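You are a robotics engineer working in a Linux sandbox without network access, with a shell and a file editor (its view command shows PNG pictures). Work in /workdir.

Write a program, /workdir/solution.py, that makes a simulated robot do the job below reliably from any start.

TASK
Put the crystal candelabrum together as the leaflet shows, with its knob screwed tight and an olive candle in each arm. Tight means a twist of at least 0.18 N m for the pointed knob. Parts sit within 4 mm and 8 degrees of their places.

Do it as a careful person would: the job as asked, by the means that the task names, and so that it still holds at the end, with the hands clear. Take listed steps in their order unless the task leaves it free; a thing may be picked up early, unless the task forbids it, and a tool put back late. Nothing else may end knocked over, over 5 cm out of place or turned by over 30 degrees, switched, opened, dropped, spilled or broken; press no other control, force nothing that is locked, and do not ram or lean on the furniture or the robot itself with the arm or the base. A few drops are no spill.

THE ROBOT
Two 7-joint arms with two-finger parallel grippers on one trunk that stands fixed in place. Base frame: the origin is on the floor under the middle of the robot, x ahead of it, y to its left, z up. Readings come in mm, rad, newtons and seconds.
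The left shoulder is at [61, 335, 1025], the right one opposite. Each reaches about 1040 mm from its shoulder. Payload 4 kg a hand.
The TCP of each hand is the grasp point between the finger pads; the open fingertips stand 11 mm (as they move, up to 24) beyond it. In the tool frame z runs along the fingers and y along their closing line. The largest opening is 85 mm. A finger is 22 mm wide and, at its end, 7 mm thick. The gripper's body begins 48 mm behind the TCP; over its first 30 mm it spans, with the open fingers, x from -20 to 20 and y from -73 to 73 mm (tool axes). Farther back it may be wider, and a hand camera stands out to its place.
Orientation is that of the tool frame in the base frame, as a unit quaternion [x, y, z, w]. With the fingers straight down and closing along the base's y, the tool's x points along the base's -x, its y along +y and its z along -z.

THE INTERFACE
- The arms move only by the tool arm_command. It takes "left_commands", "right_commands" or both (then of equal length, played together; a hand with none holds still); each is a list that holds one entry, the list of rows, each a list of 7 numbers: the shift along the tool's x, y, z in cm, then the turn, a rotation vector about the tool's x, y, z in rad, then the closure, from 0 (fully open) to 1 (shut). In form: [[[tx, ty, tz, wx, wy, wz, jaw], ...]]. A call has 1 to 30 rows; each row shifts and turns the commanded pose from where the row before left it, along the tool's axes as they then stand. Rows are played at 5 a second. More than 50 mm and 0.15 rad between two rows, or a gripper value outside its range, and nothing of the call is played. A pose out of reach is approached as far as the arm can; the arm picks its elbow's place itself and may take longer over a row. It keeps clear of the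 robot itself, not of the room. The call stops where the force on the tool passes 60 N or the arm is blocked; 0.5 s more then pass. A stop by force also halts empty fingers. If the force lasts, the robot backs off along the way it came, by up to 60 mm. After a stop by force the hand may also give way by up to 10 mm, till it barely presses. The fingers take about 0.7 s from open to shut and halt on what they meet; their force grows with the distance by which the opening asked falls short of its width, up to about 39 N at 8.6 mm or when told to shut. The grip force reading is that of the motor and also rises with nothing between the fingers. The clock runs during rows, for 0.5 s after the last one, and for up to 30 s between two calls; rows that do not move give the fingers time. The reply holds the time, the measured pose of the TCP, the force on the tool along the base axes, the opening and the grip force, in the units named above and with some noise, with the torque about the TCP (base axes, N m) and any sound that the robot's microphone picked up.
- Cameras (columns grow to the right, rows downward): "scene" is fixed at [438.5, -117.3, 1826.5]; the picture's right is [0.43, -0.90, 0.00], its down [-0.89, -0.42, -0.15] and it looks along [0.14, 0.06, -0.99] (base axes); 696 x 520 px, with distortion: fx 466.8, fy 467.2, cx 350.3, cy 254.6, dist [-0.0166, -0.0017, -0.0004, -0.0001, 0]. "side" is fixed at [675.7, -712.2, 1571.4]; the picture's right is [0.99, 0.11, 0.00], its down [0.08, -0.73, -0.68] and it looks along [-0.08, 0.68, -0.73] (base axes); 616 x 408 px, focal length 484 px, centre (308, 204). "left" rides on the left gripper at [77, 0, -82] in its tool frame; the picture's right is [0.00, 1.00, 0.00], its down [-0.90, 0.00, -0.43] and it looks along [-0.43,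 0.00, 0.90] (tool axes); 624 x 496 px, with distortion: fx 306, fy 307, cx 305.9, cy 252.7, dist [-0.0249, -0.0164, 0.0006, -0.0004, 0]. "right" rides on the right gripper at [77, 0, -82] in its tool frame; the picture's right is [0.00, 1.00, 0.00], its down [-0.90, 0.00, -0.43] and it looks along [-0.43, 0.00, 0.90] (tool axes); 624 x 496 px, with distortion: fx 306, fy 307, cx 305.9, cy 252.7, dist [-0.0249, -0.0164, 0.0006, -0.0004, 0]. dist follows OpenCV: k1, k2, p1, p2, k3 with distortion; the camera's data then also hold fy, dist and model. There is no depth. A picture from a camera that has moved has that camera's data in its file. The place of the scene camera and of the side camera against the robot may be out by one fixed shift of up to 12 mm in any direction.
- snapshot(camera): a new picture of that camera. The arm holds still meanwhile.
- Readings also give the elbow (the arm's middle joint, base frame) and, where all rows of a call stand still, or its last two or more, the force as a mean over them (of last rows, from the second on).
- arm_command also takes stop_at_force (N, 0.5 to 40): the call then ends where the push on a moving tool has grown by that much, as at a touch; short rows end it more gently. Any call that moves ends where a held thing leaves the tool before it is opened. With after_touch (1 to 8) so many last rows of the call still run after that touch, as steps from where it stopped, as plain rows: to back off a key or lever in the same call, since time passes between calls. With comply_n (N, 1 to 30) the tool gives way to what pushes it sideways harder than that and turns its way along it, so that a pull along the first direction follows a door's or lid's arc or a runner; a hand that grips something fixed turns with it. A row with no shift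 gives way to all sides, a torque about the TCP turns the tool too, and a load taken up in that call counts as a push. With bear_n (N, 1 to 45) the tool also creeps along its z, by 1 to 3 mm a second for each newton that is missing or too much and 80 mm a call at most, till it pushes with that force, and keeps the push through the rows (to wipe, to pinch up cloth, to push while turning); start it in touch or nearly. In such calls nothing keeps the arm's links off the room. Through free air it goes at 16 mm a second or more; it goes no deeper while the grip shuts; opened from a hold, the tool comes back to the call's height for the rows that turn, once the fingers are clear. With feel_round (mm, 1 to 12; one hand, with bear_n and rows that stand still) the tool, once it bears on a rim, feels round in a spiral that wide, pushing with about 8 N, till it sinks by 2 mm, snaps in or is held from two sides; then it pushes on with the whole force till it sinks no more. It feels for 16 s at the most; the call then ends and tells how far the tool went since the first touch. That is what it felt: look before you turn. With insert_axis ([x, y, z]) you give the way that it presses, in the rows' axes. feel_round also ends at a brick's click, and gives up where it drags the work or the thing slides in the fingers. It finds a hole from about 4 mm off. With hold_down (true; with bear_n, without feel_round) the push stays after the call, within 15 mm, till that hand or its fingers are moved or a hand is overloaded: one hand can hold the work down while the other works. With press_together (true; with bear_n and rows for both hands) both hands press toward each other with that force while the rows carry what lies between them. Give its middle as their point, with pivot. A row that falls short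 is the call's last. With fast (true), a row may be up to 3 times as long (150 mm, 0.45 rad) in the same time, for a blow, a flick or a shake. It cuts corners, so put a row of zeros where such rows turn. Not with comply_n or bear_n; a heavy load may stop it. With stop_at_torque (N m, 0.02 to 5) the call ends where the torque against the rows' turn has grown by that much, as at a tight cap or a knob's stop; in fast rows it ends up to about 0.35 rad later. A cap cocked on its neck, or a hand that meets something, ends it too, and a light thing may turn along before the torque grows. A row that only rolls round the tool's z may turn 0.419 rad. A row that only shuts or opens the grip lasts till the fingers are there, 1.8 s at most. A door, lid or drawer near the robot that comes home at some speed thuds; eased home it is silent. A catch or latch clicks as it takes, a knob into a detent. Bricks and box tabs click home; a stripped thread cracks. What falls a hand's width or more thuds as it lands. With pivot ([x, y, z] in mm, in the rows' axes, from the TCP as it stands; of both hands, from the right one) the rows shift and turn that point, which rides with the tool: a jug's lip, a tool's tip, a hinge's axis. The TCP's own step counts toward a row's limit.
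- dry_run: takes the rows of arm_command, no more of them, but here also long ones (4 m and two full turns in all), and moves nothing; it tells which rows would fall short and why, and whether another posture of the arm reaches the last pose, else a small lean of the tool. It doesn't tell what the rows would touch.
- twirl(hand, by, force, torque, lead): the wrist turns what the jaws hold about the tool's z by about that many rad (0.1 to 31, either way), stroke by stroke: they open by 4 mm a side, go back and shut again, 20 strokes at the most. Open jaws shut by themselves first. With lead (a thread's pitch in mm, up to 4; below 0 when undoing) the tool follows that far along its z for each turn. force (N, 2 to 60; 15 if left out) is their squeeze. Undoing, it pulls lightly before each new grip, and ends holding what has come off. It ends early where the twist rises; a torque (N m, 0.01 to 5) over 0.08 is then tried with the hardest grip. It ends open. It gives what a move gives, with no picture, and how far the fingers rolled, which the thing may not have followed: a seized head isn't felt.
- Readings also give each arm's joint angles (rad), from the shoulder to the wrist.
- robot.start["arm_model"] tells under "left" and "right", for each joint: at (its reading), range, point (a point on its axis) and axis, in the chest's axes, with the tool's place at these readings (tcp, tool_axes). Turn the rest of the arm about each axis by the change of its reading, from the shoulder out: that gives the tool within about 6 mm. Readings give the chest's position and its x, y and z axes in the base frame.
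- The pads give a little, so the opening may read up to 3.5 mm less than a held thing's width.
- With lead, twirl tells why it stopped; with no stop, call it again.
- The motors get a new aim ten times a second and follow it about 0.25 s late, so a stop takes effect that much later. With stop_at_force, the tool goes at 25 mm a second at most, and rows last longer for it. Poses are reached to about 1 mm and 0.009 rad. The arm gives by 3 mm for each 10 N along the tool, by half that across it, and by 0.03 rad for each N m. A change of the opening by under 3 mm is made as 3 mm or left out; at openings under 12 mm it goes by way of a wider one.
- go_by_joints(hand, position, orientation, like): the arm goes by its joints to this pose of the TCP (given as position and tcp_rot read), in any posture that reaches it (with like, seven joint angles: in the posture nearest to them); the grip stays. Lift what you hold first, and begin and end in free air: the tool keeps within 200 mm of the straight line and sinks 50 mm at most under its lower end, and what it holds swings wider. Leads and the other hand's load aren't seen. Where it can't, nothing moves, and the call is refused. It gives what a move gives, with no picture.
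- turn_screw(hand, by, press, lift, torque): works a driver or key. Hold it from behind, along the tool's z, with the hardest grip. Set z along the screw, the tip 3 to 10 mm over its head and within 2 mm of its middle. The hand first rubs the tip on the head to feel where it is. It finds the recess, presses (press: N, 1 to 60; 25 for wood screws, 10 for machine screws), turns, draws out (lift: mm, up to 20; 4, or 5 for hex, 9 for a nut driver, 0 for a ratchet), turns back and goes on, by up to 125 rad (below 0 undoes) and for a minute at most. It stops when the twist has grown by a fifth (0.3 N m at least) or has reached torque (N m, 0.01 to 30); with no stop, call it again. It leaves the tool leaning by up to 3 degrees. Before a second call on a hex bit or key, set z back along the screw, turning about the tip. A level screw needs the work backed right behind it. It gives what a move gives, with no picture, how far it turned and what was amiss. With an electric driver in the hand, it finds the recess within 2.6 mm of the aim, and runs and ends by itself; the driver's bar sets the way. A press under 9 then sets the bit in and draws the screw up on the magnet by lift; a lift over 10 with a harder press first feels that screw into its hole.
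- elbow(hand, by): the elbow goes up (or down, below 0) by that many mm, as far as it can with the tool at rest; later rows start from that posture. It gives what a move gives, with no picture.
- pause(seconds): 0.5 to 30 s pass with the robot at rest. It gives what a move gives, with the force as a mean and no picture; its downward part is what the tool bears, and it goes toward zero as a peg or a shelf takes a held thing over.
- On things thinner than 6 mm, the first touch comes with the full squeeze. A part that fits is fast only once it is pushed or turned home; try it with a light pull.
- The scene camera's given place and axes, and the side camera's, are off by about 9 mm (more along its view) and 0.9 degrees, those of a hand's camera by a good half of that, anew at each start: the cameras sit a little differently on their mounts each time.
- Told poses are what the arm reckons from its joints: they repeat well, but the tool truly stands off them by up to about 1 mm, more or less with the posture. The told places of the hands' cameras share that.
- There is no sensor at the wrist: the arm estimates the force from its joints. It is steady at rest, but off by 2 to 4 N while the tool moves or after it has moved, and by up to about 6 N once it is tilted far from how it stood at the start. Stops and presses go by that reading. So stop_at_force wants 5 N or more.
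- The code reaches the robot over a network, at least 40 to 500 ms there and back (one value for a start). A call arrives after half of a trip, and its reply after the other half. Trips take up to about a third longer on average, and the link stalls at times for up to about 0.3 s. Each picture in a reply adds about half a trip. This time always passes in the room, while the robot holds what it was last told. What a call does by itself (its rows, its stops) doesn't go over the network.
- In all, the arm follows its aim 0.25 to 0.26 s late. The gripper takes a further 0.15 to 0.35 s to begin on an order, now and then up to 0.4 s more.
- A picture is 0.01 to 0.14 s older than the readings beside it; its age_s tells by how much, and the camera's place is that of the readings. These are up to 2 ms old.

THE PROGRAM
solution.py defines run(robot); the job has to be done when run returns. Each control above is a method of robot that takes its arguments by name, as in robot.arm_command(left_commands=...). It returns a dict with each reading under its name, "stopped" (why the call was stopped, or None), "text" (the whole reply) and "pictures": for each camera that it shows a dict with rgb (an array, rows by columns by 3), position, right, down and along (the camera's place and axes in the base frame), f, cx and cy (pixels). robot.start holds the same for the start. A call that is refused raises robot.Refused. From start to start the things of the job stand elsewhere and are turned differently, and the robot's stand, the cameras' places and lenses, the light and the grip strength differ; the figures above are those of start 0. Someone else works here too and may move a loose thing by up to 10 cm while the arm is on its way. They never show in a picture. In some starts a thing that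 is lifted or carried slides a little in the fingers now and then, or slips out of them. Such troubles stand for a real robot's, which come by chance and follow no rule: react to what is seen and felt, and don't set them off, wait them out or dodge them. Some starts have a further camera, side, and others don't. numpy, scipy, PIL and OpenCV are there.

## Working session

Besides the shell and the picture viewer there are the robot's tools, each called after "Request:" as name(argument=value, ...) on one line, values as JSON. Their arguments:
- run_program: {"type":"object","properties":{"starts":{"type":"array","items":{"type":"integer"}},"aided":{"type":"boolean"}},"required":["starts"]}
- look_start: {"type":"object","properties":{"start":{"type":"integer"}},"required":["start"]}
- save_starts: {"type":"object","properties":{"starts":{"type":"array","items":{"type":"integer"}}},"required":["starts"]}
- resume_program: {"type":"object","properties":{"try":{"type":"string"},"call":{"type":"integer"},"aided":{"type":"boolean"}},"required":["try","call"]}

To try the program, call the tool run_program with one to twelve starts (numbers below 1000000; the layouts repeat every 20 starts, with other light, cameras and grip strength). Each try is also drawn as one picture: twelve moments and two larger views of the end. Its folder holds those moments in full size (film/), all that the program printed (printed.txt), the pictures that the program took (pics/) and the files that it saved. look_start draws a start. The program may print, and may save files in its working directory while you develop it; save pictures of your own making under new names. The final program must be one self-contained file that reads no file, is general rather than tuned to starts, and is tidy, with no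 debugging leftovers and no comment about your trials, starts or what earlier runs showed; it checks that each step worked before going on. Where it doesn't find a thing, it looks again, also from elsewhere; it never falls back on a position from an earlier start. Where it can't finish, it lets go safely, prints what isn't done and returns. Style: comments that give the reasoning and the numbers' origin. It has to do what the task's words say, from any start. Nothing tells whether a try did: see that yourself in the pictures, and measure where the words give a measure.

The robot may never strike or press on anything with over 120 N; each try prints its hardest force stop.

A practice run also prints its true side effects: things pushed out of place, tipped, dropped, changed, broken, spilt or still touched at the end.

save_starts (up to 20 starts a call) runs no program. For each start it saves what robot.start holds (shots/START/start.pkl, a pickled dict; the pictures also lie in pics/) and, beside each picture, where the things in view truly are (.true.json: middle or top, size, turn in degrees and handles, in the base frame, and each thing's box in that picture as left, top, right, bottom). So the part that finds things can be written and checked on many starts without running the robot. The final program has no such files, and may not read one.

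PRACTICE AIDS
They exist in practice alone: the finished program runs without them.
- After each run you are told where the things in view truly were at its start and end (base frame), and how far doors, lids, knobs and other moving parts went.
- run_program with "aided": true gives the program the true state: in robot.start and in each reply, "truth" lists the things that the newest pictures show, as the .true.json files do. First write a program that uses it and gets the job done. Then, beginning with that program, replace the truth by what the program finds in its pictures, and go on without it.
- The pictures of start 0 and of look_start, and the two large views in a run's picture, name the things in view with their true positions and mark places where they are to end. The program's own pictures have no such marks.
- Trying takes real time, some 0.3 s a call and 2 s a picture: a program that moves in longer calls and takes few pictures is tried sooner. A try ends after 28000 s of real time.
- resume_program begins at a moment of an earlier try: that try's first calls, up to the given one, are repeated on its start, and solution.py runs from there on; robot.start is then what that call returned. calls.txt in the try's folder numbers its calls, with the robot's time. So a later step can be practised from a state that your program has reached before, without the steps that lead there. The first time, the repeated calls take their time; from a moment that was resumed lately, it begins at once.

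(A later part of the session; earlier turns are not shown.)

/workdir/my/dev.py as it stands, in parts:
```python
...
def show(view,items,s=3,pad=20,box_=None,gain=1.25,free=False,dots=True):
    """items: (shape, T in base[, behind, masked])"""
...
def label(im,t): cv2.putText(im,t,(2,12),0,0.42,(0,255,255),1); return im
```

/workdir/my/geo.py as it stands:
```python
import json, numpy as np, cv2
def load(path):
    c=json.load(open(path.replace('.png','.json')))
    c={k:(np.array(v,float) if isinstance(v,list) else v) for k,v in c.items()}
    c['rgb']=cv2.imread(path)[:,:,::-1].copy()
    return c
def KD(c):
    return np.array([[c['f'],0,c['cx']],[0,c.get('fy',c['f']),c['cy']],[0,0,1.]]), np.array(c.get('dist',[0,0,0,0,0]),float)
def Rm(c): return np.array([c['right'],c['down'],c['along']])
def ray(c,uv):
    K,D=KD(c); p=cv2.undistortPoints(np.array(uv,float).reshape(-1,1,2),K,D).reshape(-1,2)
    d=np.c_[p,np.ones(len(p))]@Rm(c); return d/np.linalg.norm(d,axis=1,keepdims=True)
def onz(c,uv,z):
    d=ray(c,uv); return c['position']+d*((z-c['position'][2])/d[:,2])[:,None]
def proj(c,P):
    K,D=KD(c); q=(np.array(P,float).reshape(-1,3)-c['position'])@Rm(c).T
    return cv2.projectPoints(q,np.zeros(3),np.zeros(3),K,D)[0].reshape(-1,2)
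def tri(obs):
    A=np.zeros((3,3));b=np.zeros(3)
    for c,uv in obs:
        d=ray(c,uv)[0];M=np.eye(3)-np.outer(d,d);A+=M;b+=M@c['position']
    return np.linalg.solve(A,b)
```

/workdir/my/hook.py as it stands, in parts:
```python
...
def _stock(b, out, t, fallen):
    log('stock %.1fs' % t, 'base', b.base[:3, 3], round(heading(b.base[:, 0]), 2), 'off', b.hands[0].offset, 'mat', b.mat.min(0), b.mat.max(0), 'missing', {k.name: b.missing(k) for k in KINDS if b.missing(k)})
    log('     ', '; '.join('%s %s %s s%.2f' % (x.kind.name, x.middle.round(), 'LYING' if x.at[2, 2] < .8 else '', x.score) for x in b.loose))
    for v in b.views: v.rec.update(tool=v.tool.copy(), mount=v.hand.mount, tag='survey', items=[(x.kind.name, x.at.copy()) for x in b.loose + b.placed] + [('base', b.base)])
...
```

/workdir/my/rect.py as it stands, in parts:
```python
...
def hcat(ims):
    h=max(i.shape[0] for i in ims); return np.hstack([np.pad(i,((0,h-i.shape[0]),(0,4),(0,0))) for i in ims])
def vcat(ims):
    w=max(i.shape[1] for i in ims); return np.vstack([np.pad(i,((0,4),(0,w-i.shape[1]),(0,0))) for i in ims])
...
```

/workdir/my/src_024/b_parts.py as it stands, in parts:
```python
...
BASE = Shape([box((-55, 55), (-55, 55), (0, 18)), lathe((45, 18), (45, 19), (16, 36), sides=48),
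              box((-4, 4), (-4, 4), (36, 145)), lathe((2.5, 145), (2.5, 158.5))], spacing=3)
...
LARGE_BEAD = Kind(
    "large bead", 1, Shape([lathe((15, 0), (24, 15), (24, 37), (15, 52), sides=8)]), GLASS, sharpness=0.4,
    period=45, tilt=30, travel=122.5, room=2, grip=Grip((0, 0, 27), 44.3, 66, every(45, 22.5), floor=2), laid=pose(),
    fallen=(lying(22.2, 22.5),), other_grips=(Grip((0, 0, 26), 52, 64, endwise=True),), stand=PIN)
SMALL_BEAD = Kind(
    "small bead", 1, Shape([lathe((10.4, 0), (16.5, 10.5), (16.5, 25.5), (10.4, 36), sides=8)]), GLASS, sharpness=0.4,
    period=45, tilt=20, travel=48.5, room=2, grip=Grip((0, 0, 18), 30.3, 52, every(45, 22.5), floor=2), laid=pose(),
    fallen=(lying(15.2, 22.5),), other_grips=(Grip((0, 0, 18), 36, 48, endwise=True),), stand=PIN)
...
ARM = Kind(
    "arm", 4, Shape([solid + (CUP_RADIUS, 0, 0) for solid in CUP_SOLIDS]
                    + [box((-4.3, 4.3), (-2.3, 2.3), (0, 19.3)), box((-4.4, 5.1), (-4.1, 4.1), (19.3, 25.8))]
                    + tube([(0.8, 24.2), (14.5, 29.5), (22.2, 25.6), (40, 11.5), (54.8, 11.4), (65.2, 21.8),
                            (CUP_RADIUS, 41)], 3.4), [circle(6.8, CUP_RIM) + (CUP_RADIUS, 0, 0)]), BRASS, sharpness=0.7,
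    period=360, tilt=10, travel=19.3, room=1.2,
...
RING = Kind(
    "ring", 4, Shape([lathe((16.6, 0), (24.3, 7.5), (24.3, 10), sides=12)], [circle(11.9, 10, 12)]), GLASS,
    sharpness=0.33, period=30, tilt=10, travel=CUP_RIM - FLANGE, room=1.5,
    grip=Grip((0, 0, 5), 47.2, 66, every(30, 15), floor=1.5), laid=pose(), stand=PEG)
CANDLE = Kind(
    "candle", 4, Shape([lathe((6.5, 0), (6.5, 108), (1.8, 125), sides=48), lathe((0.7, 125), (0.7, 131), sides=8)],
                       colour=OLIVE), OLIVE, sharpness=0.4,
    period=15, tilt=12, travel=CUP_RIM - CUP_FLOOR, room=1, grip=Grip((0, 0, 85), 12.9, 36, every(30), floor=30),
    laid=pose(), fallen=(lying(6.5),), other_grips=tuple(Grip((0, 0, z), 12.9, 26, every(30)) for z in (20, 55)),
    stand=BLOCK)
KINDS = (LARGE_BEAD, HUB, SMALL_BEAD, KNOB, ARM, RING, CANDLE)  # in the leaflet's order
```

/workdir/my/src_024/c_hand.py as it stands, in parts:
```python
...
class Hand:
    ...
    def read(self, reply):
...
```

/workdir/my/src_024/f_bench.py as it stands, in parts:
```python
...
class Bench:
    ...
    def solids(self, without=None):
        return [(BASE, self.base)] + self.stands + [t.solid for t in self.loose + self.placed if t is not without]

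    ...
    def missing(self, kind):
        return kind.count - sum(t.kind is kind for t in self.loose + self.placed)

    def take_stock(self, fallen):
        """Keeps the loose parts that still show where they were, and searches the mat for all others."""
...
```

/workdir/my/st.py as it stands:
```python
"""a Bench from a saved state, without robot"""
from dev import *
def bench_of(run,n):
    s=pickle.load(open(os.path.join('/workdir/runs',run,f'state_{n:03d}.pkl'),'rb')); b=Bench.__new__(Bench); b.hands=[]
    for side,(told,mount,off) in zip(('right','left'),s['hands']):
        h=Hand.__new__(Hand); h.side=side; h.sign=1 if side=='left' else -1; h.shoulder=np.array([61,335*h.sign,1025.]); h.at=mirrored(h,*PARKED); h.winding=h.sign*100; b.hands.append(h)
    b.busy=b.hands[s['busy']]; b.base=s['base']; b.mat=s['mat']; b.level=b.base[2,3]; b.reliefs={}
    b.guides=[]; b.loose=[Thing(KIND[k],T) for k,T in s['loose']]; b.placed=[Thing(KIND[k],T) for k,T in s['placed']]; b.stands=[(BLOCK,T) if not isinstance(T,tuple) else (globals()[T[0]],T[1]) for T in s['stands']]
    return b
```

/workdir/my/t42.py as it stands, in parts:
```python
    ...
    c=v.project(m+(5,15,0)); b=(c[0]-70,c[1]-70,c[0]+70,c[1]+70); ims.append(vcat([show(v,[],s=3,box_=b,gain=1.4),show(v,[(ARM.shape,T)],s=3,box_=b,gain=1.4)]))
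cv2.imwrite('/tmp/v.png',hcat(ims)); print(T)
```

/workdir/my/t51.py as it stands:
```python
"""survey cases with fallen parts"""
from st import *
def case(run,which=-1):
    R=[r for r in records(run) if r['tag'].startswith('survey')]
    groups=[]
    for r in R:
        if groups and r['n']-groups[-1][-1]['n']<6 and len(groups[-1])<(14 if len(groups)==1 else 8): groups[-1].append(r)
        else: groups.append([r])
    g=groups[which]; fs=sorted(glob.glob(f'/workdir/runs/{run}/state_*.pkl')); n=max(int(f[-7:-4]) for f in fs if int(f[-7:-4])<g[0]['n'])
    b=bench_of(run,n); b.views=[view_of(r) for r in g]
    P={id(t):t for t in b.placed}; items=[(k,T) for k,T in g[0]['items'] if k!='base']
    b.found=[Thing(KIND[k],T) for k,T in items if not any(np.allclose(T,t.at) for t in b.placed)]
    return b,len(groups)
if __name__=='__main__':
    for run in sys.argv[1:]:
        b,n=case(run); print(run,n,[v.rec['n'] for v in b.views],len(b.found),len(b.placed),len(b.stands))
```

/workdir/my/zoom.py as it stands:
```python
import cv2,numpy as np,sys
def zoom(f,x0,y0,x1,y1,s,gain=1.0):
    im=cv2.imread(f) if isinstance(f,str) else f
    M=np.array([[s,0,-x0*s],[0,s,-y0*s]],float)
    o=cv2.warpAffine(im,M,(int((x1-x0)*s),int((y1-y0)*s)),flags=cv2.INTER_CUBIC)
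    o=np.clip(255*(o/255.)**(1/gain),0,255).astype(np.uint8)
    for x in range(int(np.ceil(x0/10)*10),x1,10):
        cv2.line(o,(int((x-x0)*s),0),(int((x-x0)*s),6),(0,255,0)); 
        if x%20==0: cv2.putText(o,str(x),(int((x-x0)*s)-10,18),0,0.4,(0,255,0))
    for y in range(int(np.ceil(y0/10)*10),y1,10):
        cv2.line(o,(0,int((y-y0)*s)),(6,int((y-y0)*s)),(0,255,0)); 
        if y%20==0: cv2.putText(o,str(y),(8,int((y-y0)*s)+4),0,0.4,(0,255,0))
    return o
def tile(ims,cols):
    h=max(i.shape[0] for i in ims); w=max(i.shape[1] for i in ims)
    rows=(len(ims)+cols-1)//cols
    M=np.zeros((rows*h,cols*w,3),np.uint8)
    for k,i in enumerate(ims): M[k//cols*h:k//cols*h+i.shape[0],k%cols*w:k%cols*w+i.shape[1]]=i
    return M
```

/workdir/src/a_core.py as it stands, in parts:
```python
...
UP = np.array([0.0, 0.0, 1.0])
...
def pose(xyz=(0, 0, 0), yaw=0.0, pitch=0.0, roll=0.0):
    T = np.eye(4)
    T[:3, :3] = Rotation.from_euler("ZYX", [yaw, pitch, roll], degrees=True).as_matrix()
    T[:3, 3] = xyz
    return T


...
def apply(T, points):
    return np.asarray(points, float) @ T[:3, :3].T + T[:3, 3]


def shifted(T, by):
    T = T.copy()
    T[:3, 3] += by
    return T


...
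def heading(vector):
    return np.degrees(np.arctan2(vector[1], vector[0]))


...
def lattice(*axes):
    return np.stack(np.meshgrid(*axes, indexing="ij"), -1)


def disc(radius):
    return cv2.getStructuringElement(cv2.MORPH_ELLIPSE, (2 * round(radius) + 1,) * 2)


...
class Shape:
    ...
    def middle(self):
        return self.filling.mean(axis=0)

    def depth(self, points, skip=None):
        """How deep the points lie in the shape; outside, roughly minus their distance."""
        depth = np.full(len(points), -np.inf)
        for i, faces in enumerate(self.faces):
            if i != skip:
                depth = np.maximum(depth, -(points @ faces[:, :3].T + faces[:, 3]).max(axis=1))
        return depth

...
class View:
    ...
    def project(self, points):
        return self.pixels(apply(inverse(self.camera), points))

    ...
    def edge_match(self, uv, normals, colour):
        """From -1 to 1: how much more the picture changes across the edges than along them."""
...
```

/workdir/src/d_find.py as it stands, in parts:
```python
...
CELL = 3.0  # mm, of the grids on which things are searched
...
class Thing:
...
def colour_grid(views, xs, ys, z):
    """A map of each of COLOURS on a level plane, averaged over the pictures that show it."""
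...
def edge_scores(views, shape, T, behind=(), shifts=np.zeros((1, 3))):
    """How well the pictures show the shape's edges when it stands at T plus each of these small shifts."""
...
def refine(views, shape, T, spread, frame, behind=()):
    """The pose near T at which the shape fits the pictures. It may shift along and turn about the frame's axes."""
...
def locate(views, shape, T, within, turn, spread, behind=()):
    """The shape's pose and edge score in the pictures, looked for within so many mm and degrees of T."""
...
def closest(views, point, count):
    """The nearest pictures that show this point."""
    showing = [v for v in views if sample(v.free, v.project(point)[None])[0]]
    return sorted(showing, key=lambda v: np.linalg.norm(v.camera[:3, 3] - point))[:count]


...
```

```bash
cd /workdir; cat > my/t56.py <<'EOF'
"""any-attitude search prototype"""
from t51 import *
import copy
def without(view, solids):
    known=np.zeros_like(view.free)
    for shape,at in solids:
        for solid in shape.solids[shape is BASE:]:
            cv2.fillConvexPoly(known,cv2.convexHull(view.project(apply(at,solid)).round().astype(np.int32)),1)
    rest=copy.copy(view); rest.free=view.free*(1-cv2.dilate(known,disc(2))); rest.colours=[c*rest.free for c in view.colours]
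    return rest
def tumbled(views,kind,solids,mat,level,dbg=False):
    rng=np.random.default_rng(0); shape=kind.shape
    bare=[without(v,solids) for v in views]
    low=np.r_[mat.min(0)-90,level-9]; xs,ys,zs=(np.arange(a,b,CELL) for a,b in zip(low,np.r_[mat.max(0)+90,level+70]))
    vol=np.stack([colour_grid(bare,xs,ys,z)[kind.colour] for z in zs],-1)**2
    around=lattice(*[np.arange(a-6,b+7,5.0) for a,b in zip(shape.corners.min(0),shape.corners.max(0))]).reshape(-1,3)
    d=shape.depth(around); inside=shape.points[rng.permutation(len(shape.points))[:0]]
    fine=lattice(*[np.arange(a,b,1.0) for a,b in zip(shape.corners.min(0),shape.corners.max(0))]).reshape(-1,3)
    inside=fine[shape.depth(fine)>0.5]; inside=inside[rng.permutation(len(inside))[:120]]
    shell=around[(d<-3)&(d>-7)]; shell=shell[rng.permutation(len(shell))[:120]]
    P=np.vstack([inside,shell])-shape.middle; w=np.r_[np.full(len(inside),1/len(inside)),np.full(len(shell),-0.7/len(shell))]
    def merit(R,t):
        q=(np.einsum('nij,pj->inp',R.as_matrix(),P)+(t-low).T[...,None])/CELL
        return ndimage.map_coordinates(vol,q,order=1)@w
    smooth=ndimage.gaussian_filter(vol,2); smooth[...,:4]=0
    out=[]
    for s in range(3):
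        idx=np.array(np.unravel_index(smooth.argmax(),smooth.shape)); peak=smooth.max(); seed=low+CELL*idx
        if peak<0.1: break
        smooth[max(idx[0]-12,0):idx[0]+13,max(idx[1]-12,0):idx[1]+13]=0
        R=Rotation.random(6000,random_state=rng); t=seed-R.apply(P[rng.integers(len(inside),size=6000)]); m=merit(R,t)
        keep=np.argsort(-m)[:100]; R,t,m=R[keep],t[keep],m[keep]
        for size in np.geomspace(5,0.6,150):
            R2=Rotation.from_rotvec(rng.normal(size=(100,3))*size/30)*R; t2=t+rng.normal(size=(100,3))*size*0.6; m2=merit(R2,t2); k=m2>m
            R=Rotation.from_quat(np.where(k[:,None],R2.as_quat(),R.as_quat())); t[k],m[k]=t2[k],m2[k]
        tried=[]
        for i in np.argsort(-m):
            T=pose(t[i]); T[:3,:3]=R[i].as_matrix(); T=T@pose(-shape.middle)
            if any(np.linalg.norm(apply(T,shape.filling)-apply(U,shape.filling),axis=1).mean()<4 for U in tried): continue
            tried.append(T); vs=closest(views,t[i],4)
            for _ in range(2): T=refine(vs,shape,T,[3,3,3,6,6,6],pose(apply(T,shape.middle)),solids)
            e=edge_scores(vs,shape,T,solids)[0]/kind.sharpness; f=merit(Rotation.from_matrix(T[None,:3,:3]),apply(T,shape.middle)[None])[0]
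            out.append((e,f,m[i],s,peak,T))
            if len(tried)==5: break
    return out
if __name__=='__main__':
  ims=[]
  for run in sys.argv[1:]:
    b,n=case(run); b.take_stock(True); b.loose=[t for t in b.loose if t.on_stand or t.kind not in (ARM,CANDLE)]
    for kind in (ARM,CANDLE):
      while b.missing(kind):
        t0=time.time(); out=tumbled(b.views,kind,b.solids(),b.mat,b.level); out.sort(key=lambda o:-o[0]*o[1])
        print(run,kind.name,'%.1fs'%(time.time()-t0))
        for o in out[:4]+[o for o in out[4:] if o[3]!=out[0][3]][:2]: print('    e%.2f f%.2f m%.2f seed%d peak%.2f'%o[:5],apply(o[5],kind.shape.middle).round(),o[5][2,:3],'low %.1f'%(apply(o[5],kind.shape.corners)[:,2].min()-b.level))
        if not out: break
        T=out[0][5]; b.loose.append(Thing(kind,T)); c=apply(T,kind.shape.middle)
        ims.append(vcat([label(show(v,[(kind.shape,T)],s=1.5,box_=(*(v.project(c)-70),*(v.project(c)+70))),'%s e%.2f'%(run[-2:],out[0][0])) for v in closest(b.views,c,3)]))
  cv2.imwrite('/tmp/v.png',hcat(ims))
EOF
python3 my/t56.py 020_start48 020_start50 021_start59 017_start46
```

```text
020_start48 arm 4.2s
    e0.88 f0.74 m0.77 seed2 peak0.91 [611. 143. 758.] [0.05 0.98 0.17] low -0.3
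    e0.88 f0.73 m0.79 seed2 peak0.91 [611. 143. 758.] [0.05 0.98 0.17] low -0.5
    e0.81 f0.72 m0.69 seed2 peak0.91 [610. 143. 762.] [ 0.25  0.96 -0.11] low 0.9
    e0.68 f0.65 m0.71 seed2 peak0.91 [611. 142. 756.] [0.34 0.93 0.15] low -16.1
    e0.07 f0.35 m0.62 seed1 peak0.92 [ 455. -455.  773.] [-0.76 -0.02 -0.65] low -9.2
    e0.04 f0.58 m0.68 seed1 peak0.92 [ 455. -449.  782.] [-0.33  0.05 -0.94] low 1.0
020_start48 arm 4.0s
    e0.12 f0.35 m0.59 seed2 peak0.90 [ 449. -385.  783.] [-0.05 -0.15 -0.99] low 6.9
    e0.07 f0.53 m0.59 seed2 peak0.90 [ 439. -369.  796.] [ 0.16 -0.14 -0.98] low 21.9
    e0.07 f0.35 m0.62 seed1 peak0.92 [ 455. -455.  773.] [-0.76 -0.02 -0.65] low -9.2
    e0.04 f0.58 m0.68 seed1 peak0.92 [ 455. -449.  782.] [-0.33  0.05 -0.94] low 1.0
    e0.03 f0.59 m0.65 seed0 peak0.95 [ 459. -448.  783.] [-0.45  0.13 -0.88] low 0.8
    e0.04 f0.47 m0.60 seed0 peak0.95 [ 454. -445.  784.] [-0.7  -0.08 -0.71] low 1.9
020_start50 arm 4.8s
    e0.81 f0.66 m0.67 seed0 peak0.88 [615. 141. 765.] [-0.2   0.96 -0.21] low 0.5
    e0.68 f0.73 m0.74 seed1 peak0.86 [655. 221. 773.] [-0.87 -0.48 -0.12] low 0.7
    e0.41 f0.66 m0.69 seed1 peak0.86 [657. 220. 773.] [-0.71 -0.67 -0.21] low 3.1
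    e0.38 f0.65 m0.68 seed0 peak0.88 [628. 152. 773.] [-0.96 -0.22 -0.14] low -1.2
    e0.31 f0.66 m0.65 seed1 peak0.86 [655. 224. 766.] [-0.94 -0.35  0.04] low -6.1
    e0.17 f0.62 m0.64 seed1 peak0.86 [638. 190. 754.] [-0.57 -0.04  0.82] low -19.5
020_start50 arm 4.8s
    e0.68 f0.73 m0.73 seed0 peak0.86 [655. 221. 773.] [-0.87 -0.48 -0.12] low 0.7
    e0.35 f0.63 m0.64 seed0 peak0.86 [660. 223. 757.] [ 0.5  -0.84 -0.22] low -16.2
    e0.27 f0.62 m0.64 seed0 peak0.86 [653. 225. 768.] [-0.91 -0.39  0.14] low -3.7
    e0.18 f0.58 m0.65 seed0 peak0.86 [648. 223. 768.] [ 0.07  0.01 -1.  ] low -6.9
    e0.29 f0.29 m0.32 seed2 peak0.44 [ 432. -432.  771.] [-0.06  0.6  -0.8 ] low -5.6
    e0.07 f0.28 m0.33 seed2 peak0.44 [ 430. -429.  766.] [ 0.26  0.43 -0.86] low -7.1
020_start50 candle 3.6s
    e0.46 f0.54 m0.60 seed2 peak0.94 [495. 401. 774.] [ 0.53  0.44 -0.73] low -24.6
    e0.56 f0.38 m0.59 seed2 peak0.94 [496. 386. 812.] [ 0.69 -0.73 -0.05] low 57.8
    e0.13 f0.54 m0.60 seed1 peak0.96 [459. 409. 775.] [ 0.09  0.69 -0.72] low -23.6
    e0.14 f0.45 m0.59 seed2 peak0.94 [469. 402. 786.] [0.53 0.5  0.68] low -3.8
    e0.09 f0.53 m0.60 seed1 peak0.96 [445. 413. 775.] [-0.32 -0.27  0.91] low -25.8
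    e0.05 f0.55 m0.62 seed0 peak0.98 [440. 352. 803.] [ 0.48  0.87 -0.09] low 46.7
021_start59 arm 5.0s
    e0.48 f0.63 m0.65 seed1 peak0.87 [ 550. -108.  751.] [ 0.71  0.69 -0.15] low -33.8
    e0.17 f0.63 m0.64 seed1 peak0.87 [ 558. -118.  778.] [-0.65  0.26 -0.72] low -4.1
    e0.15 f0.62 m0.65 seed1 peak0.87 [ 558. -115.  776.] [-0.6   0.24 -0.76] low -5.8
    e0.12 f0.45 m0.56 seed2 peak0.79 [ 437. -373.  785.] [ 0.02 -0.15 -0.99] low 9.6
    e0.11 f0.47 m0.52 seed0 peak0.88 [ 452. -442.  781.] [-0.12  0.08 -0.99] low 3.2
    e0.07 f0.44 m0.52 seed0 peak0.88 [ 447. -438.  782.] [-0.65 -0.11 -0.75] low -0.1
017_start46 arm 4.9s
    e0.87 f0.74 m0.75 seed0 peak0.88 [734. 256. 764.] [-0.23  0.97  0.06] low 1.3
    e0.47 f0.64 m0.65 seed0 peak0.88 [734. 255. 754.] [ 0.57  0.82 -0.03] low -25.1
    e0.33 f0.44 m0.49 seed1 peak0.71 [ 500. -428.  790.] [ 0.99 -0.12 -0.08] low -9.5
    e0.21 f0.62 m0.64 seed0 peak0.88 [736. 251. 750.] [ 0.93  0.37 -0.02] low -47.7
    e0.28 f0.37 m0.46 seed2 peak0.61 [ 496. -439.  755.] [ 0.27 -0.02  0.96] low -42.9
    e0.12 f0.47 m0.50 seed1 peak0.71 [ 489. -428.  789.] [ 0.44 -0.85  0.29] low 7.1
```

View /tmp/v.png

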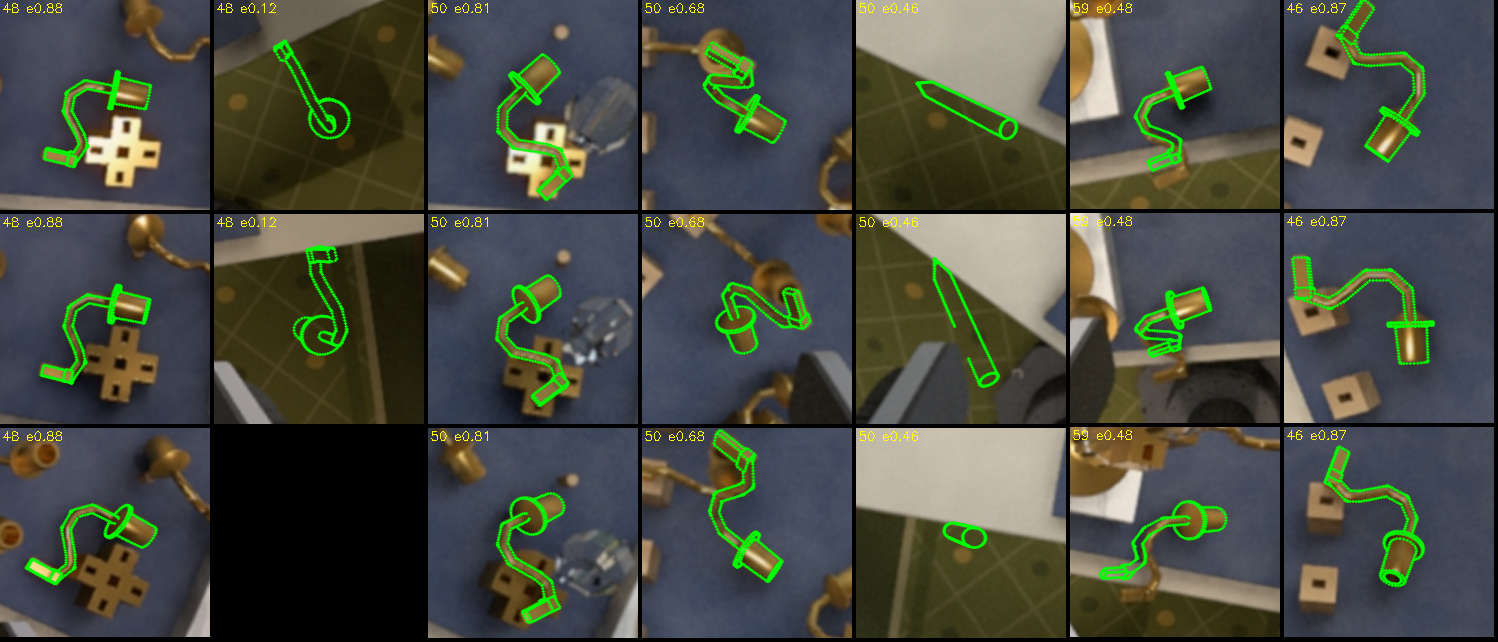

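```bash
cd /workdir; cat > /tmp/new.py <<'EOF'


def without(view, solids):
    """The picture with these known things cut out of it. The plinth stays, as it has no part's colour."""
    known, rest = np.zeros_like(view.free), copy(view)
    for shape, at in solids:
        for solid in shape.solids[shape is BASE:]:
            cv2.fillConvexPoly(known, cv2.convexHull(view.project(apply(at, solid)).round().astype(np.int32)), 1)
    rest.free = view.free * (1 - cv2.dilate(known, disc(2)))
    rest.colours = [colour * rest.free for colour in view.colours]
    return rest


class Tumble:
    """Looks for a part in any attitude, as one that has fallen may lean on anything.

    Wherever all pictures show its colour and nothing known explains that, many random poses climb toward the one
    whose shape that colour fills best. The edges decide between the best of them."""

    def __init__(self, views, kind, solids, mat, level):
        self.views, self.kind, self.solids, self.level = views, kind, solids, level
        self.random = np.random.default_rng(0)
        self.low = np.r_[mat.min(axis=0) - 90, level - 9]  # the table lies 10 mm under the mat
        xs, ys, zs = (np.arange(a, b, CELL) for a, b in zip(self.low, np.r_[mat.max(axis=0) + 90, level + 70]))
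        bare = [without(view, solids) for view in views]
        self.space = np.dstack([colour_grid(bare, xs, ys, z)[kind.colour] ** 2 for z in zs])
        self.lumps = ndimage.gaussian_filter(self.space, 2) - ndimage.gaussian_filter(self.space, 5)
        self.lumps[xs < mat[:, 0].min()] = 0  # there the pictures show the floor
        shape = kind.shape
        points = self.random.uniform(shape.corners.min(axis=0) - 7, shape.corners.max(axis=0) + 7, (9000, 3))
        depth = shape.depth(points)
        self.inside = points[(depth > 0.5) & (depth < (5 if kind is RING else 99))][:120] - shape.middle
        self.shell = points[abs(depth + 5) < 2][:120] - shape.middle

    def merit(self, turns, middles):
        inside, shell = (np.einsum("nij,pj->inp", turns, points) + middles.T[..., None] - self.low[:, None, None]
                         for points in (self.inside, self.shell))
        sunk = np.maximum(0, -inside[2].min(axis=1))
        inside, shell = (ndimage.map_coordinates(self.space, p / CELL, order=1).mean(axis=1) for p in (inside, shell))
        return inside - 0.7 * shell - 0.03 * sunk

    def climb(self, seed):
        """Poses that cover this point, each a local best, the best first."""
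        turns = Rotation.random(6000, random_state=self.random).as_matrix()
        middles = seed - np.einsum("nij,nj->ni", turns, self.random.choice(self.inside, len(turns)))
        merit = self.merit(turns, middles)
        turns, middles, merit = (a[np.argsort(-merit)[:100]] for a in (turns, middles, merit))
        for size in np.geomspace(3, 0.4, 150):
            shift, turn = size * self.random.normal(size=(2, len(turns), 3))
            trial = Rotation.from_rotvec(3 * turn, degrees=True).as_matrix() @ turns, middles + shift
            gain = self.merit(*trial) - merit
            for now, new in zip((turns, middles, merit), (*trial, merit + gain)):
                now[gain > 0] = new[gain > 0]
        for i in np.argsort(-merit):
            T = pose(middles[i])
            T[:3, :3] = turns[i]
            yield T @ pose(-self.kind.shape.middle)

    def judge(self, T):
        shape = self.kind.shape
        views = closest(self.views, apply(T, shape.middle), 4)
        for _ in range(2):
            T = refine(views, shape, T, [3, 3, 3, 6, 6, 6], pose(apply(T, shape.middle)), self.solids)
        filled = self.merit(T[None, :3, :3], apply(T, [shape.middle]))[0]
        return Thing(self.kind, T, edge_scores(views, shape, T, self.solids)[0] / self.kind.sharpness * filled / 0.7)

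    def find(self):
        found, marks = [], [(0, 0, 0), (0, 0, 50), self.kind.shape.middle]  # blind to turns that don't show
        for _ in range(3):
            cell = np.array(np.unravel_index(self.lumps.argmax(), self.lumps.shape))
            self.lumps[tuple(slice(max(0, i - 12), i + 13) for i in cell)] = 0
            tried = []
            for T in self.climb(self.low + CELL * cell):
                if len(tried) < 6 and all(np.abs(apply(T, marks) - other).max() > 7 for other in tried):
                    tried.append(apply(T, marks))
                    found.append(self.judge(T))
        return sorted(found, key=lambda thing: -thing.score)
EOF
cat > my/t56.py <<'EOF'
"""any-attitude search prototype"""
from t51 import *
from copy import copy
import dev
exec(open('/tmp/new.py').read())
ims=[]
for run in sys.argv[2:]:
    b,n=case(run); b.take_stock(True); kinds=[KIND[k] for k in sys.argv[1].split(',')]; b.loose=[t for t in b.loose if t.at[2,2]>.8 and t.score>0.6 or t.kind not in kinds]
    for kind in kinds:
      while b.missing(kind):
        t0=time.time(); tb=Tumble(b.views,kind,b.solids(),b.mat,b.level); out=tb.find()
        print(run,kind.name,'%.1fs'%(time.time()-t0))
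        for o in out[:3]: print('    s%.2f f%.2f'%(o.score,tb.merit(o.at[None,:3,:3],o.middle[None])[0]),o.middle.round(),o.at[2,:3],'low %.1f'%(apply(o.at,kind.shape.corners)[:,2].min()-b.level))
        T=out[0].at; b.loose.append(Thing(kind,T)); c=apply(T,kind.shape.middle)
        ims.append(vcat([label(show(v,[(kind.shape,T)],s=1.2,box_=(*(v.project(c)-60),*(v.project(c)+60))),'%s s%.2f'%(run[-2:],out[0].score)) for v in closest(b.views,c,3)]or [np.zeros((9,9,3),np.uint8)]))
cv2.imwrite('/tmp/v.png',hcat(ims))
EOF
python3 my/t56.py arm,candle 020_start48 020_start50 020_start51 020_start52 020_start53 021_start59 017_start46 017_start47 016_start39
```

```text
020_start48 arm 5.5s
    s1.02 f0.81 [611. 143. 758.] [0.05 0.98 0.18] low -0.5
    s1.01 f0.80 [611. 143. 758.] [0.01 0.98 0.22] low -0.7
    s1.01 f0.81 [611. 143. 758.] [0.03 0.98 0.2 ] low -0.5
020_start48 arm 4.9s
    s0.92 f0.78 [678. 109. 765.] [ 0.46  0.61 -0.64] low 0.0
    s0.66 f0.69 [676. 109. 765.] [ 0.51  0.51 -0.69] low -0.8
    s0.46 f0.63 [680. 108. 766.] [ 0.39  0.69 -0.61] low 0.9
020_start50 arm 5.9s
    s0.88 f0.76 [615. 141. 765.] [-0.19  0.96 -0.21] low 0.6
    s0.78 f0.73 [615. 141. 764.] [-0.09  0.95 -0.31] low -1.2
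    s0.73 f0.75 [655. 221. 773.] [-0.87 -0.48 -0.12] low 0.7
020_start50 arm 5.0s
    s0.73 f0.75 [655. 221. 773.] [-0.87 -0.48 -0.13] low 0.7
    s0.73 f0.75 [655. 221. 773.] [-0.87 -0.48 -0.12] low 0.7
    s0.40 f0.69 [658. 220. 772.] [-0.67 -0.72 -0.19] low 2.5
020_start50 candle 4.6s
    s0.43 f0.36 [496.  22. 791.] [-0.95  0.02 -0.31] low 22.7
    s0.40 f0.35 [497. -13. 811.] [-0.81 -0.59 -0.06] low 56.0
    s0.18 f0.45 [487. 424. 810.] [-0.33  0.94  0.03] low 56.8
020_start51 arm 5.3s
    s1.13 f0.82 [606. 250. 762.] [-0.29  0.85  0.44] low -0.5
    s1.13 f0.82 [606. 250. 762.] [-0.29  0.85  0.44] low -0.5
    s0.94 f0.76 [720. 249. 762.] [-0.51 -0.72  0.47] low -0.9
020_start51 arm 4.8s
    s0.94 f0.76 [720. 249. 762.] [-0.51 -0.72  0.47] low -0.9
    s0.94 f0.76 [720. 249. 762.] [-0.51 -0.72  0.47] low -0.9
    s0.54 f0.71 [718. 249. 765.] [-0.29 -0.93  0.21] low 3.4
020_start52 arm 5.7s
    s0.91 f0.81 [748. 208. 758.] [ 0.1  -0.99  0.12] low 0.5
    s0.91 f0.81 [748. 208. 758.] [ 0.1  -0.99  0.12] low 0.5
    s0.91 f0.81 [748. 208. 758.] [ 0.1  -0.99  0.12] low 0.5
020_start52 arm 4.8s
    s0.04 f0.25 [498. 220. 817.] [-0.3   0.07 -0.95] low 36.5
    s0.02 f0.23 [483. 414. 782.] [-0.19  0.12 -0.98] low 3.0
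    s0.01 f0.26 [476. 202. 797.] [-0.72  0.22  0.66] low 26.7
020_start53 arm 5.8s
    s0.86 f0.77 [569. 211. 758.] [0.01 0.93 0.36] low -5.0
    s0.72 f0.75 [569. 211. 760.] [-0.16  0.92  0.35] low -1.2
    s0.72 f0.75 [569. 211. 759.] [-0.14  0.93  0.35] low -1.3
020_start53 arm 6.1s
    s0.76 f0.76 [528. 249. 757.] [ 0.34  0.91 -0.23] low -8.3
    s0.76 f0.76 [528. 249. 757.] [ 0.34  0.91 -0.23] low -8.3
    s0.76 f0.76 [528. 249. 757.] [ 0.34  0.91 -0.23] low -8.3
021_start59 arm 5.1s
    s0.88 f0.78 [ 547. -109.  756.] [ 0.34  0.93 -0.12] low -10.4
    s0.88 f0.78 [ 547. -109.  756.] [ 0.34  0.93 -0.12] low -10.4
    s0.34 f0.65 [ 571. -100.  757.] [ 0.29 -0.91 -0.31] low -1.7
017_start46 arm 5.8s
    s0.96 f0.77 [734. 256. 764.] [-0.23  0.97  0.06] low 1.4
    s0.96 f0.77 [734. 256. 764.] [-0.23  0.97  0.06] low 1.4
    s0.96 f0.77 [734. 256. 764.] [-0.26  0.96  0.1 ] low 0.9
017_start47 arm 5.7s
    s1.04 f0.83 [621. 266. 762.] [-0.21  0.85  0.48] low -0.7
    s1.04 f0.83 [621. 266. 762.] [-0.21  0.85  0.48] low -0.8
    s0.55 f0.71 [623. 262. 768.] [-0.57  0.69  0.45] low 2.5
016_start39 arm 5.7s
    s1.03 f0.83 [595. 153. 758.] [-0.1  -0.91  0.4 ] low -1.3
    s1.03 f0.83 [595. 153. 758.] [-0.1  -0.91  0.4 ] low -1.3
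    s1.03 f0.83 [595. 153. 758.] [-0.1  -0.91  0.4 ] low -1.3
```

View /tmp/v.png

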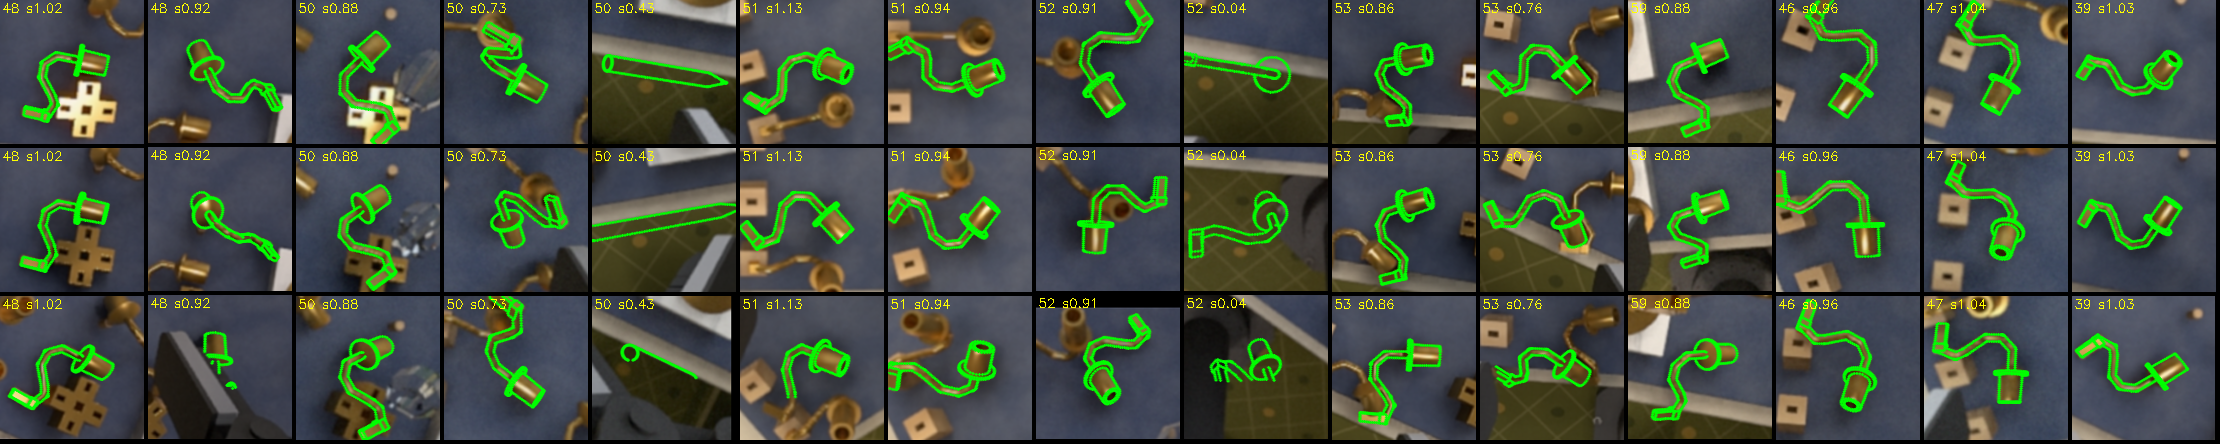

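```bash
cd /workdir; sed -i 's/t.score>0.6 or/t.score>float(os.environ.get("S",0.6)) or/' my/t56.py; S=0.8 python3 my/t56.py "large bead,small bead,ring" 020_start48 020_start50 020_start51 020_start52 020_start53 | awk 'NR%4<3 && NR%4>0'
```

```text
020_start48 large bead 3.8s
    s0.21 f0.27 [750.   4. 771.] [-0.74  0.47 -0.47] low 0.9
020_start48 small bead 3.4s
    s0.15 f0.40 [ 658. -189.  755.] [ 0.38 -0.75 -0.54] low -7.4
020_start50 large bead 3.6s
    s0.40 f0.32 [615.  90. 769.] [-0.72  0.3   0.62] low -2.8
020_start50 small bead 3.4s
    s0.41 f0.37 [ 656. -135.  765.] [ 0.94  0.27 -0.2 ] low 3.4
020_start51 large bead 4.0s
    s0.08 f0.23 [529. -52. 760.] [-0.27  0.24 -0.93] low -15.1
020_start51 small bead 3.7s
    s0.20 f0.37 [ 660. -132.  768.] [-0.34 -0.74  0.58] low 4.2
020_start51 ring 3.6s
    s0.55 f0.32 [ 563. -362.  760.] [ 0.49 -0.84  0.23] low -7.9
020_start52 small bead 3.5s
    s0.30 f0.27 [ 615. -131.  760.] [-0.59 -0.76  0.27] low -2.7
020_start52 ring 3.7s
    s0.24 f0.34 [633. -78. 757.] [0.96 0.08 0.28] low -10.2
```

View /tmp/v.png

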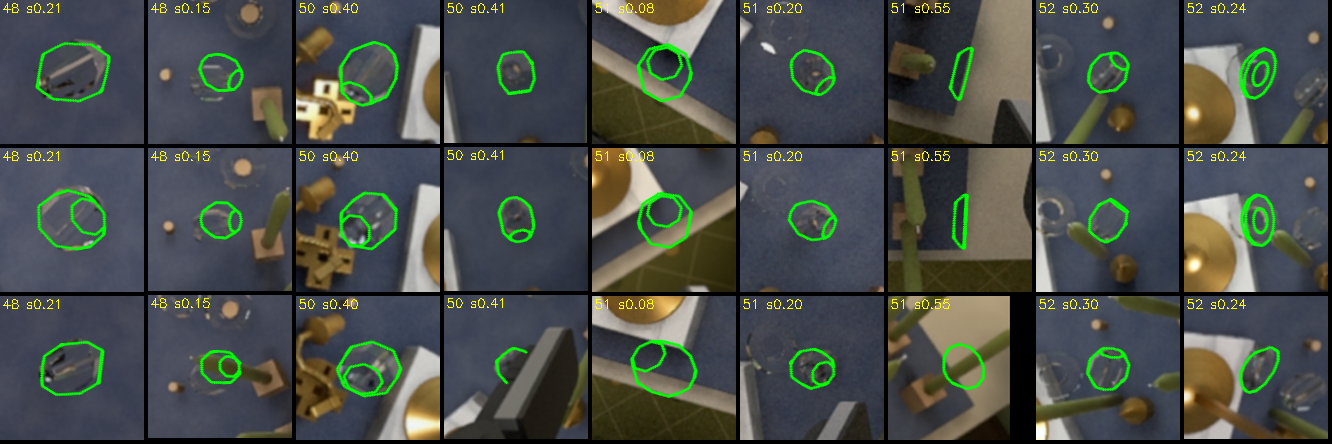

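```bash
cd /workdir; cat > my/t57.py <<'EOF'
"""standard search on fallen glass"""
from t51 import *
ims=[]
for run in ['020_start48','020_start49','020_start50','020_start51','020_start52','020_start53']:
  for which in (-2,-1):
    try: b,n=case(run,which)
    except Exception as e: print(run,'x',e); continue
    b.take_stock(True)
    print(run,which,{k.name:b.missing(k) for k in KINDS if b.missing(k) and k.colour==GLASS},'; '.join('%s %s ax%s s%.2f'%(t.kind.name[:5],t.middle.round(),t.at[:3,2].round(1),t.score) for t in b.loose if t.kind in (LARGE_BEAD,SMALL_BEAD)))
    for t in b.loose:
        if t.kind.colour==GLASS and t.at[2,2]<.8:
            c=t.middle; vs=closest(b.views,c,2)
            ims.append(vcat([label(show(v,[t.solid],s=1.4,box_=(*(v.project(c)-50),*(v.project(c)+50)),dots=d),'%s s%.2f'%(run[-2:],t.score)) for v in vs for d in (0,1)]))
cv2.imwrite('/tmp/v.png',hcat(ims))
EOF
python3 my/t57.py; grep -A1 "stock" runs/024_start60/log.txt runs/024_start70/log.txt | grep -o "ring \[[^;]*" | tr '\n' ' '
```

```text
020_start48 -2 {'large bead': 1} small [ 650. -177.  763.] ax[0. 0. 1.] s0.71
020_start48 -1 {} small [ 651. -179.  760.] ax[0.1 1.  0. ] s0.93; large [750.  -0. 769.] ax[-1.  -0.1  0.1] s0.45
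020_start49 -2 {} large [670. 125. 770.] ax[0. 0. 1.] s0.87; small [ 669. -112.  761.] ax[-1.  -0.1 -0. ] s0.74
020_start49 -1 {} large [670. 125. 770.] ax[0. 0. 1.] s0.87; small [ 668. -110.  760.] ax[-1.  -0.1  0.1] s0.73
020_start50 -2 {} small [ 660. -134.  764.] ax[0. 0. 1.] s1.50; large [613.  90. 767.] ax[-1.   0.1  0.1] s0.72
020_start50 -1 {} small [ 656. -135.  764.] ax[-1.  -0.1  0. ] s1.17; large [614.  89. 767.] ax[-1.   0.1  0. ] s0.81
020_start51 -2 {} large [671. 126. 770.] ax[0. 0. 1.] s0.72; small [ 657. -136.  761.] ax[-1.  -0.1  0. ] s0.63
020_start51 -1 {} small [ 659. -137.  763.] ax[0. 0. 1.] s0.77; large [670. 127. 770.] ax[0. 0. 1.] s0.70
020_start52 -2 {'ring': 1} large [669. 125. 770.] ax[0. 0. 1.] s1.03; small [ 613. -132.  761.] ax[-0.8  0.5  0. ] s0.77
020_start52 -1 {'ring': 1} small [ 613. -130.  760.] ax[-0.9  0.3  0. ] s1.08; large [669. 125. 770.] ax[0. 0. 1.] s0.90
020_start53 -2 {} small [ 659. -136.  764.] ax[0. 0. 1.] s1.47; large [669. 126. 770.] ax[0. 0. 1.] s1.08
020_start53 -1 {} small [ 659. -136.  764.] ax[0. 0. 1.] s1.20; large [669. 125. 770.] ax[0. 0. 1.] s1.00
ring [ 711. -316.  750.]  s1.70 ring [ 792. -315.  750.]  s1.69 ring [ 793. -221.  750.]  s1.32 ring [ 710. -221.  750.]  s0.83 ring [ 793. -316.  750.]  s1.05 ring [ 793. -221.  750.]  s0.94 ring [ 711. -220.  750.]  s1.16 ring [ 712. -316.  750.]  s1.21 ring [ 793. -316.  750.]  s1.11 ring [ 793. -220.  750.]  s0.99 ring [ 712. -316.  750.]  s1.47 ring [ 791. -316.  750.]  s1.33 ring [ 709. -317.  750.]  s1.29 ring [ 792. -222.  750.]  s1.07 ring [ 709. -221.  750.]  s0.77 ring [ 792. -317.  750.]  s1.17 ring [ 791. -222.  750.]  s1.15 ring [ 707. -220.  750.]  s1.42 
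```

View /tmp/v.png

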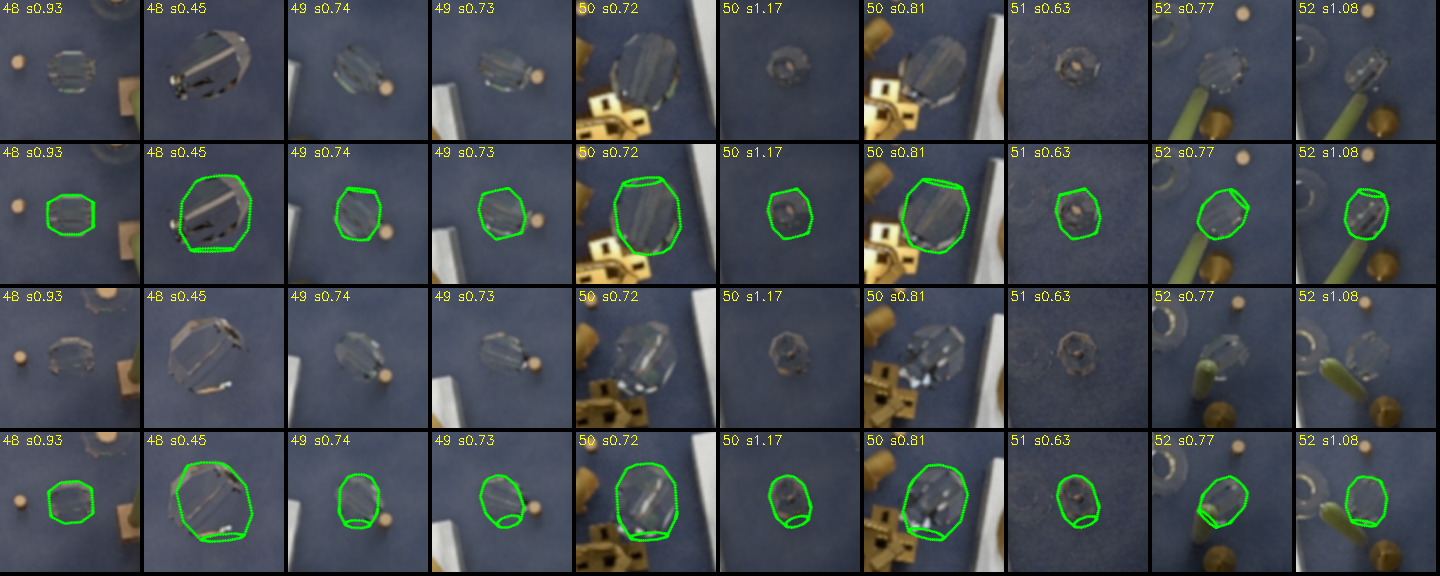

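```bash
cd /workdir; cat > my/t58.py <<'EOF'
"""yaw of lying beads by edges"""
from t51 import *
C=[('020_start48',SMALL_BEAD,(651,-179)),('020_start48',LARGE_BEAD,(750,0)),('020_start49',SMALL_BEAD,(668,-111)),('020_start50',LARGE_BEAD,(614,89)),('020_start52',SMALL_BEAD,(613,-131)),('020_start50',SMALL_BEAD,(660,-135)),('020_start51',SMALL_BEAD,(660,-136)),('020_start51',LARGE_BEAD,(670,126)),('020_start53',SMALL_BEAD,(660,-136))]
ims=[]
for run,kind,xy in C:
  for which in (-2,-1):
    b,n=case(run,which); c=np.r_[xy,b.level]; vs=closest(b.views,c+15*UP,4); t0=time.time()
    up=locate(vs,kind.shape,pose(c)@kind.rest(0),6,22.5,[2,2,0,0,0,3])
    R=[locate(vs,kind.shape,pose(c,y)@kind.rest(1),6,0,[2,2,.5,1,1,3]) for y in range(90,270,15)]; best=max(R,key=lambda r:r[1])
    # grain direction
    g=[]
    for y in range(90,270,15):
        T=pose(c,y)@kind.rest(1); T=shifted(T,(apply(best[0],kind.shape.middle)-apply(T,kind.shape.middle))*(1,1,0)); P=apply(T,kind.shape.middle+0.7*(kind.shape.filling-kind.shape.middle)); s=0
        for v in vs:
            uv=v.project(P); d=v.project(P+T[:3,2])-uv; nrm=d[:,::-1]*(1,-1)/np.linalg.norm(d,axis=1)[:,None]; s+=v.edge_match(uv,nrm,None).mean()/len(vs)
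        g.append(s)
    print(run[-2:],kind.name[:5],'up %.2f'%up[1],'ly',' '.join('%2d'%(100*r[1]) for r in R),'| grain',' '.join('%3d'%(100*x) for x in g),'best %d'%(heading(best[0][:,2])%180),'grain %d'%((90+15*np.argmax(g))%180))
    ims.append(vcat([label(show(v,[(kind.shape,best[0] if best[1]>up[1] else up[0])],s=1.1,box_=(*(v.project(c+15*UP)-45),*(v.project(c+15*UP)+45)),dots=d),run[-2:]) for v in vs[:3] for d in (0,1)]))
cv2.imwrite('/tmp/v.png',hcat(ims))
EOF
python3 my/t58.py
```

```text
48 small up 0.24 ly 32 25 21 17 19 10 14 12 17 20 23 31 | grain  21  16   7  -4 -16 -24 -25 -20 -10   1  12  19 best 87 grain 90
48 small up 0.21 ly 32 28 22 22 18 21 20 17 20 22 23 32 | grain  24  14   1 -10 -21 -27 -27 -20  -8   6  18  25 best 86 grain 75
48 large up 0.18 ly 18 25 42 37 23 22 19 14 14 12 12 20 | grain  13  24  29  27  16   2 -12 -23 -28 -26 -16  -1 best 122 grain 120
48 large up 0.20 ly 22 31 36 32 24 24 21 17 16 16 17 18 | grain  12  28  37  35  23   6 -12 -27 -36 -35 -25  -7 best 122 grain 120
49 small up 0.24 ly 17 19 18 10 15 18 18 21 23 25 28 18 | grain  15   1 -14 -25 -30 -26 -16  -2  12  22  27  24 best 56 grain 60
49 small up 0.17 ly 19 21 16 11 12 15 17 18 21 24 30 23 | grain  20   2 -15 -30 -35 -33 -22  -6  11  27  35  32 best 60 grain 60
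50 large up 0.23 ly 24 30 26 27 28 33 29 21 18 18 18 21 | grain   0  11  20  23  21  13   1 -10 -20 -23 -21 -12 best 161 grain 135
50 large up 0.24 ly 25 27 30 27 29 29 27 22 19 20 18 24 | grain  -4   5  12  18  16  13   4  -4 -13 -17 -16 -11 best 121 grain 135
52 small up 0.20 ly 25 21 26 28 27 21 25 26 18 17 17 20 | grain   3  13  19  19  14   4  -5 -14 -21 -22 -17  -8 best 134 grain 120
52 small up 0.21 ly 23 24 32 40 30 31 31 23 23 24 19 22 | grain   0  13  22  23  19   8  -4 -16 -25 -28 -23 -13 best 132 grain 135
50 small up 0.38 ly 24 22 22 20 26 24 23 24 22 23 20 21 | grain   2   0  -2  -3  -4  -4  -3  -2  -1   0   1   2 best 151 grain 75
50 small up 0.36 ly 23 22 20 25 25 28 30 30 27 28 28 24 | grain  16  11   4  -6 -15 -19 -18 -13  -6   2  11  16 best 13 grain 75
51 small up 0.40 ly 23 29 28 25 25 27 28 30 28 26 27 25 | grain   8   3  -2  -8 -11 -12 -10  -7  -3   3   8  10 best 16 grain 75
51 small up 0.30 ly 14 18 14 18 19 18 16 18 19 18 20 19 | grain   1   1   0  -1  -2  -2  -2  -2  -2  -1   0   0 best 57 grain 105
51 large up 0.39 ly 19 20 22 19 20 20 21 22 20 20 20 20 | grain   5   3   0  -2  -5  -5  -6  -5  -4   0   3   6 best 11 grain 75
51 large up 0.31 ly 16 20 19 17 18 18 16 17 17 16 17 16 | grain   0   0  -1  -1  -1   0   0   1   1   0   0   0 best 107 grain 30
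53 small up 0.43 ly 25 26 23 24 25 29 29 28 28 26 27 27 | grain   5   3   0  -3  -5  -7  -8  -6  -4  -1   1   5 best 168 grain 75
53 small up 0.41 ly 27 30 26 24 25 24 26 27 27 27 27 22 | grain   6   2  -4 -10 -13 -13  -9  -6  -2   3   7   9 best 104 grain 75
```

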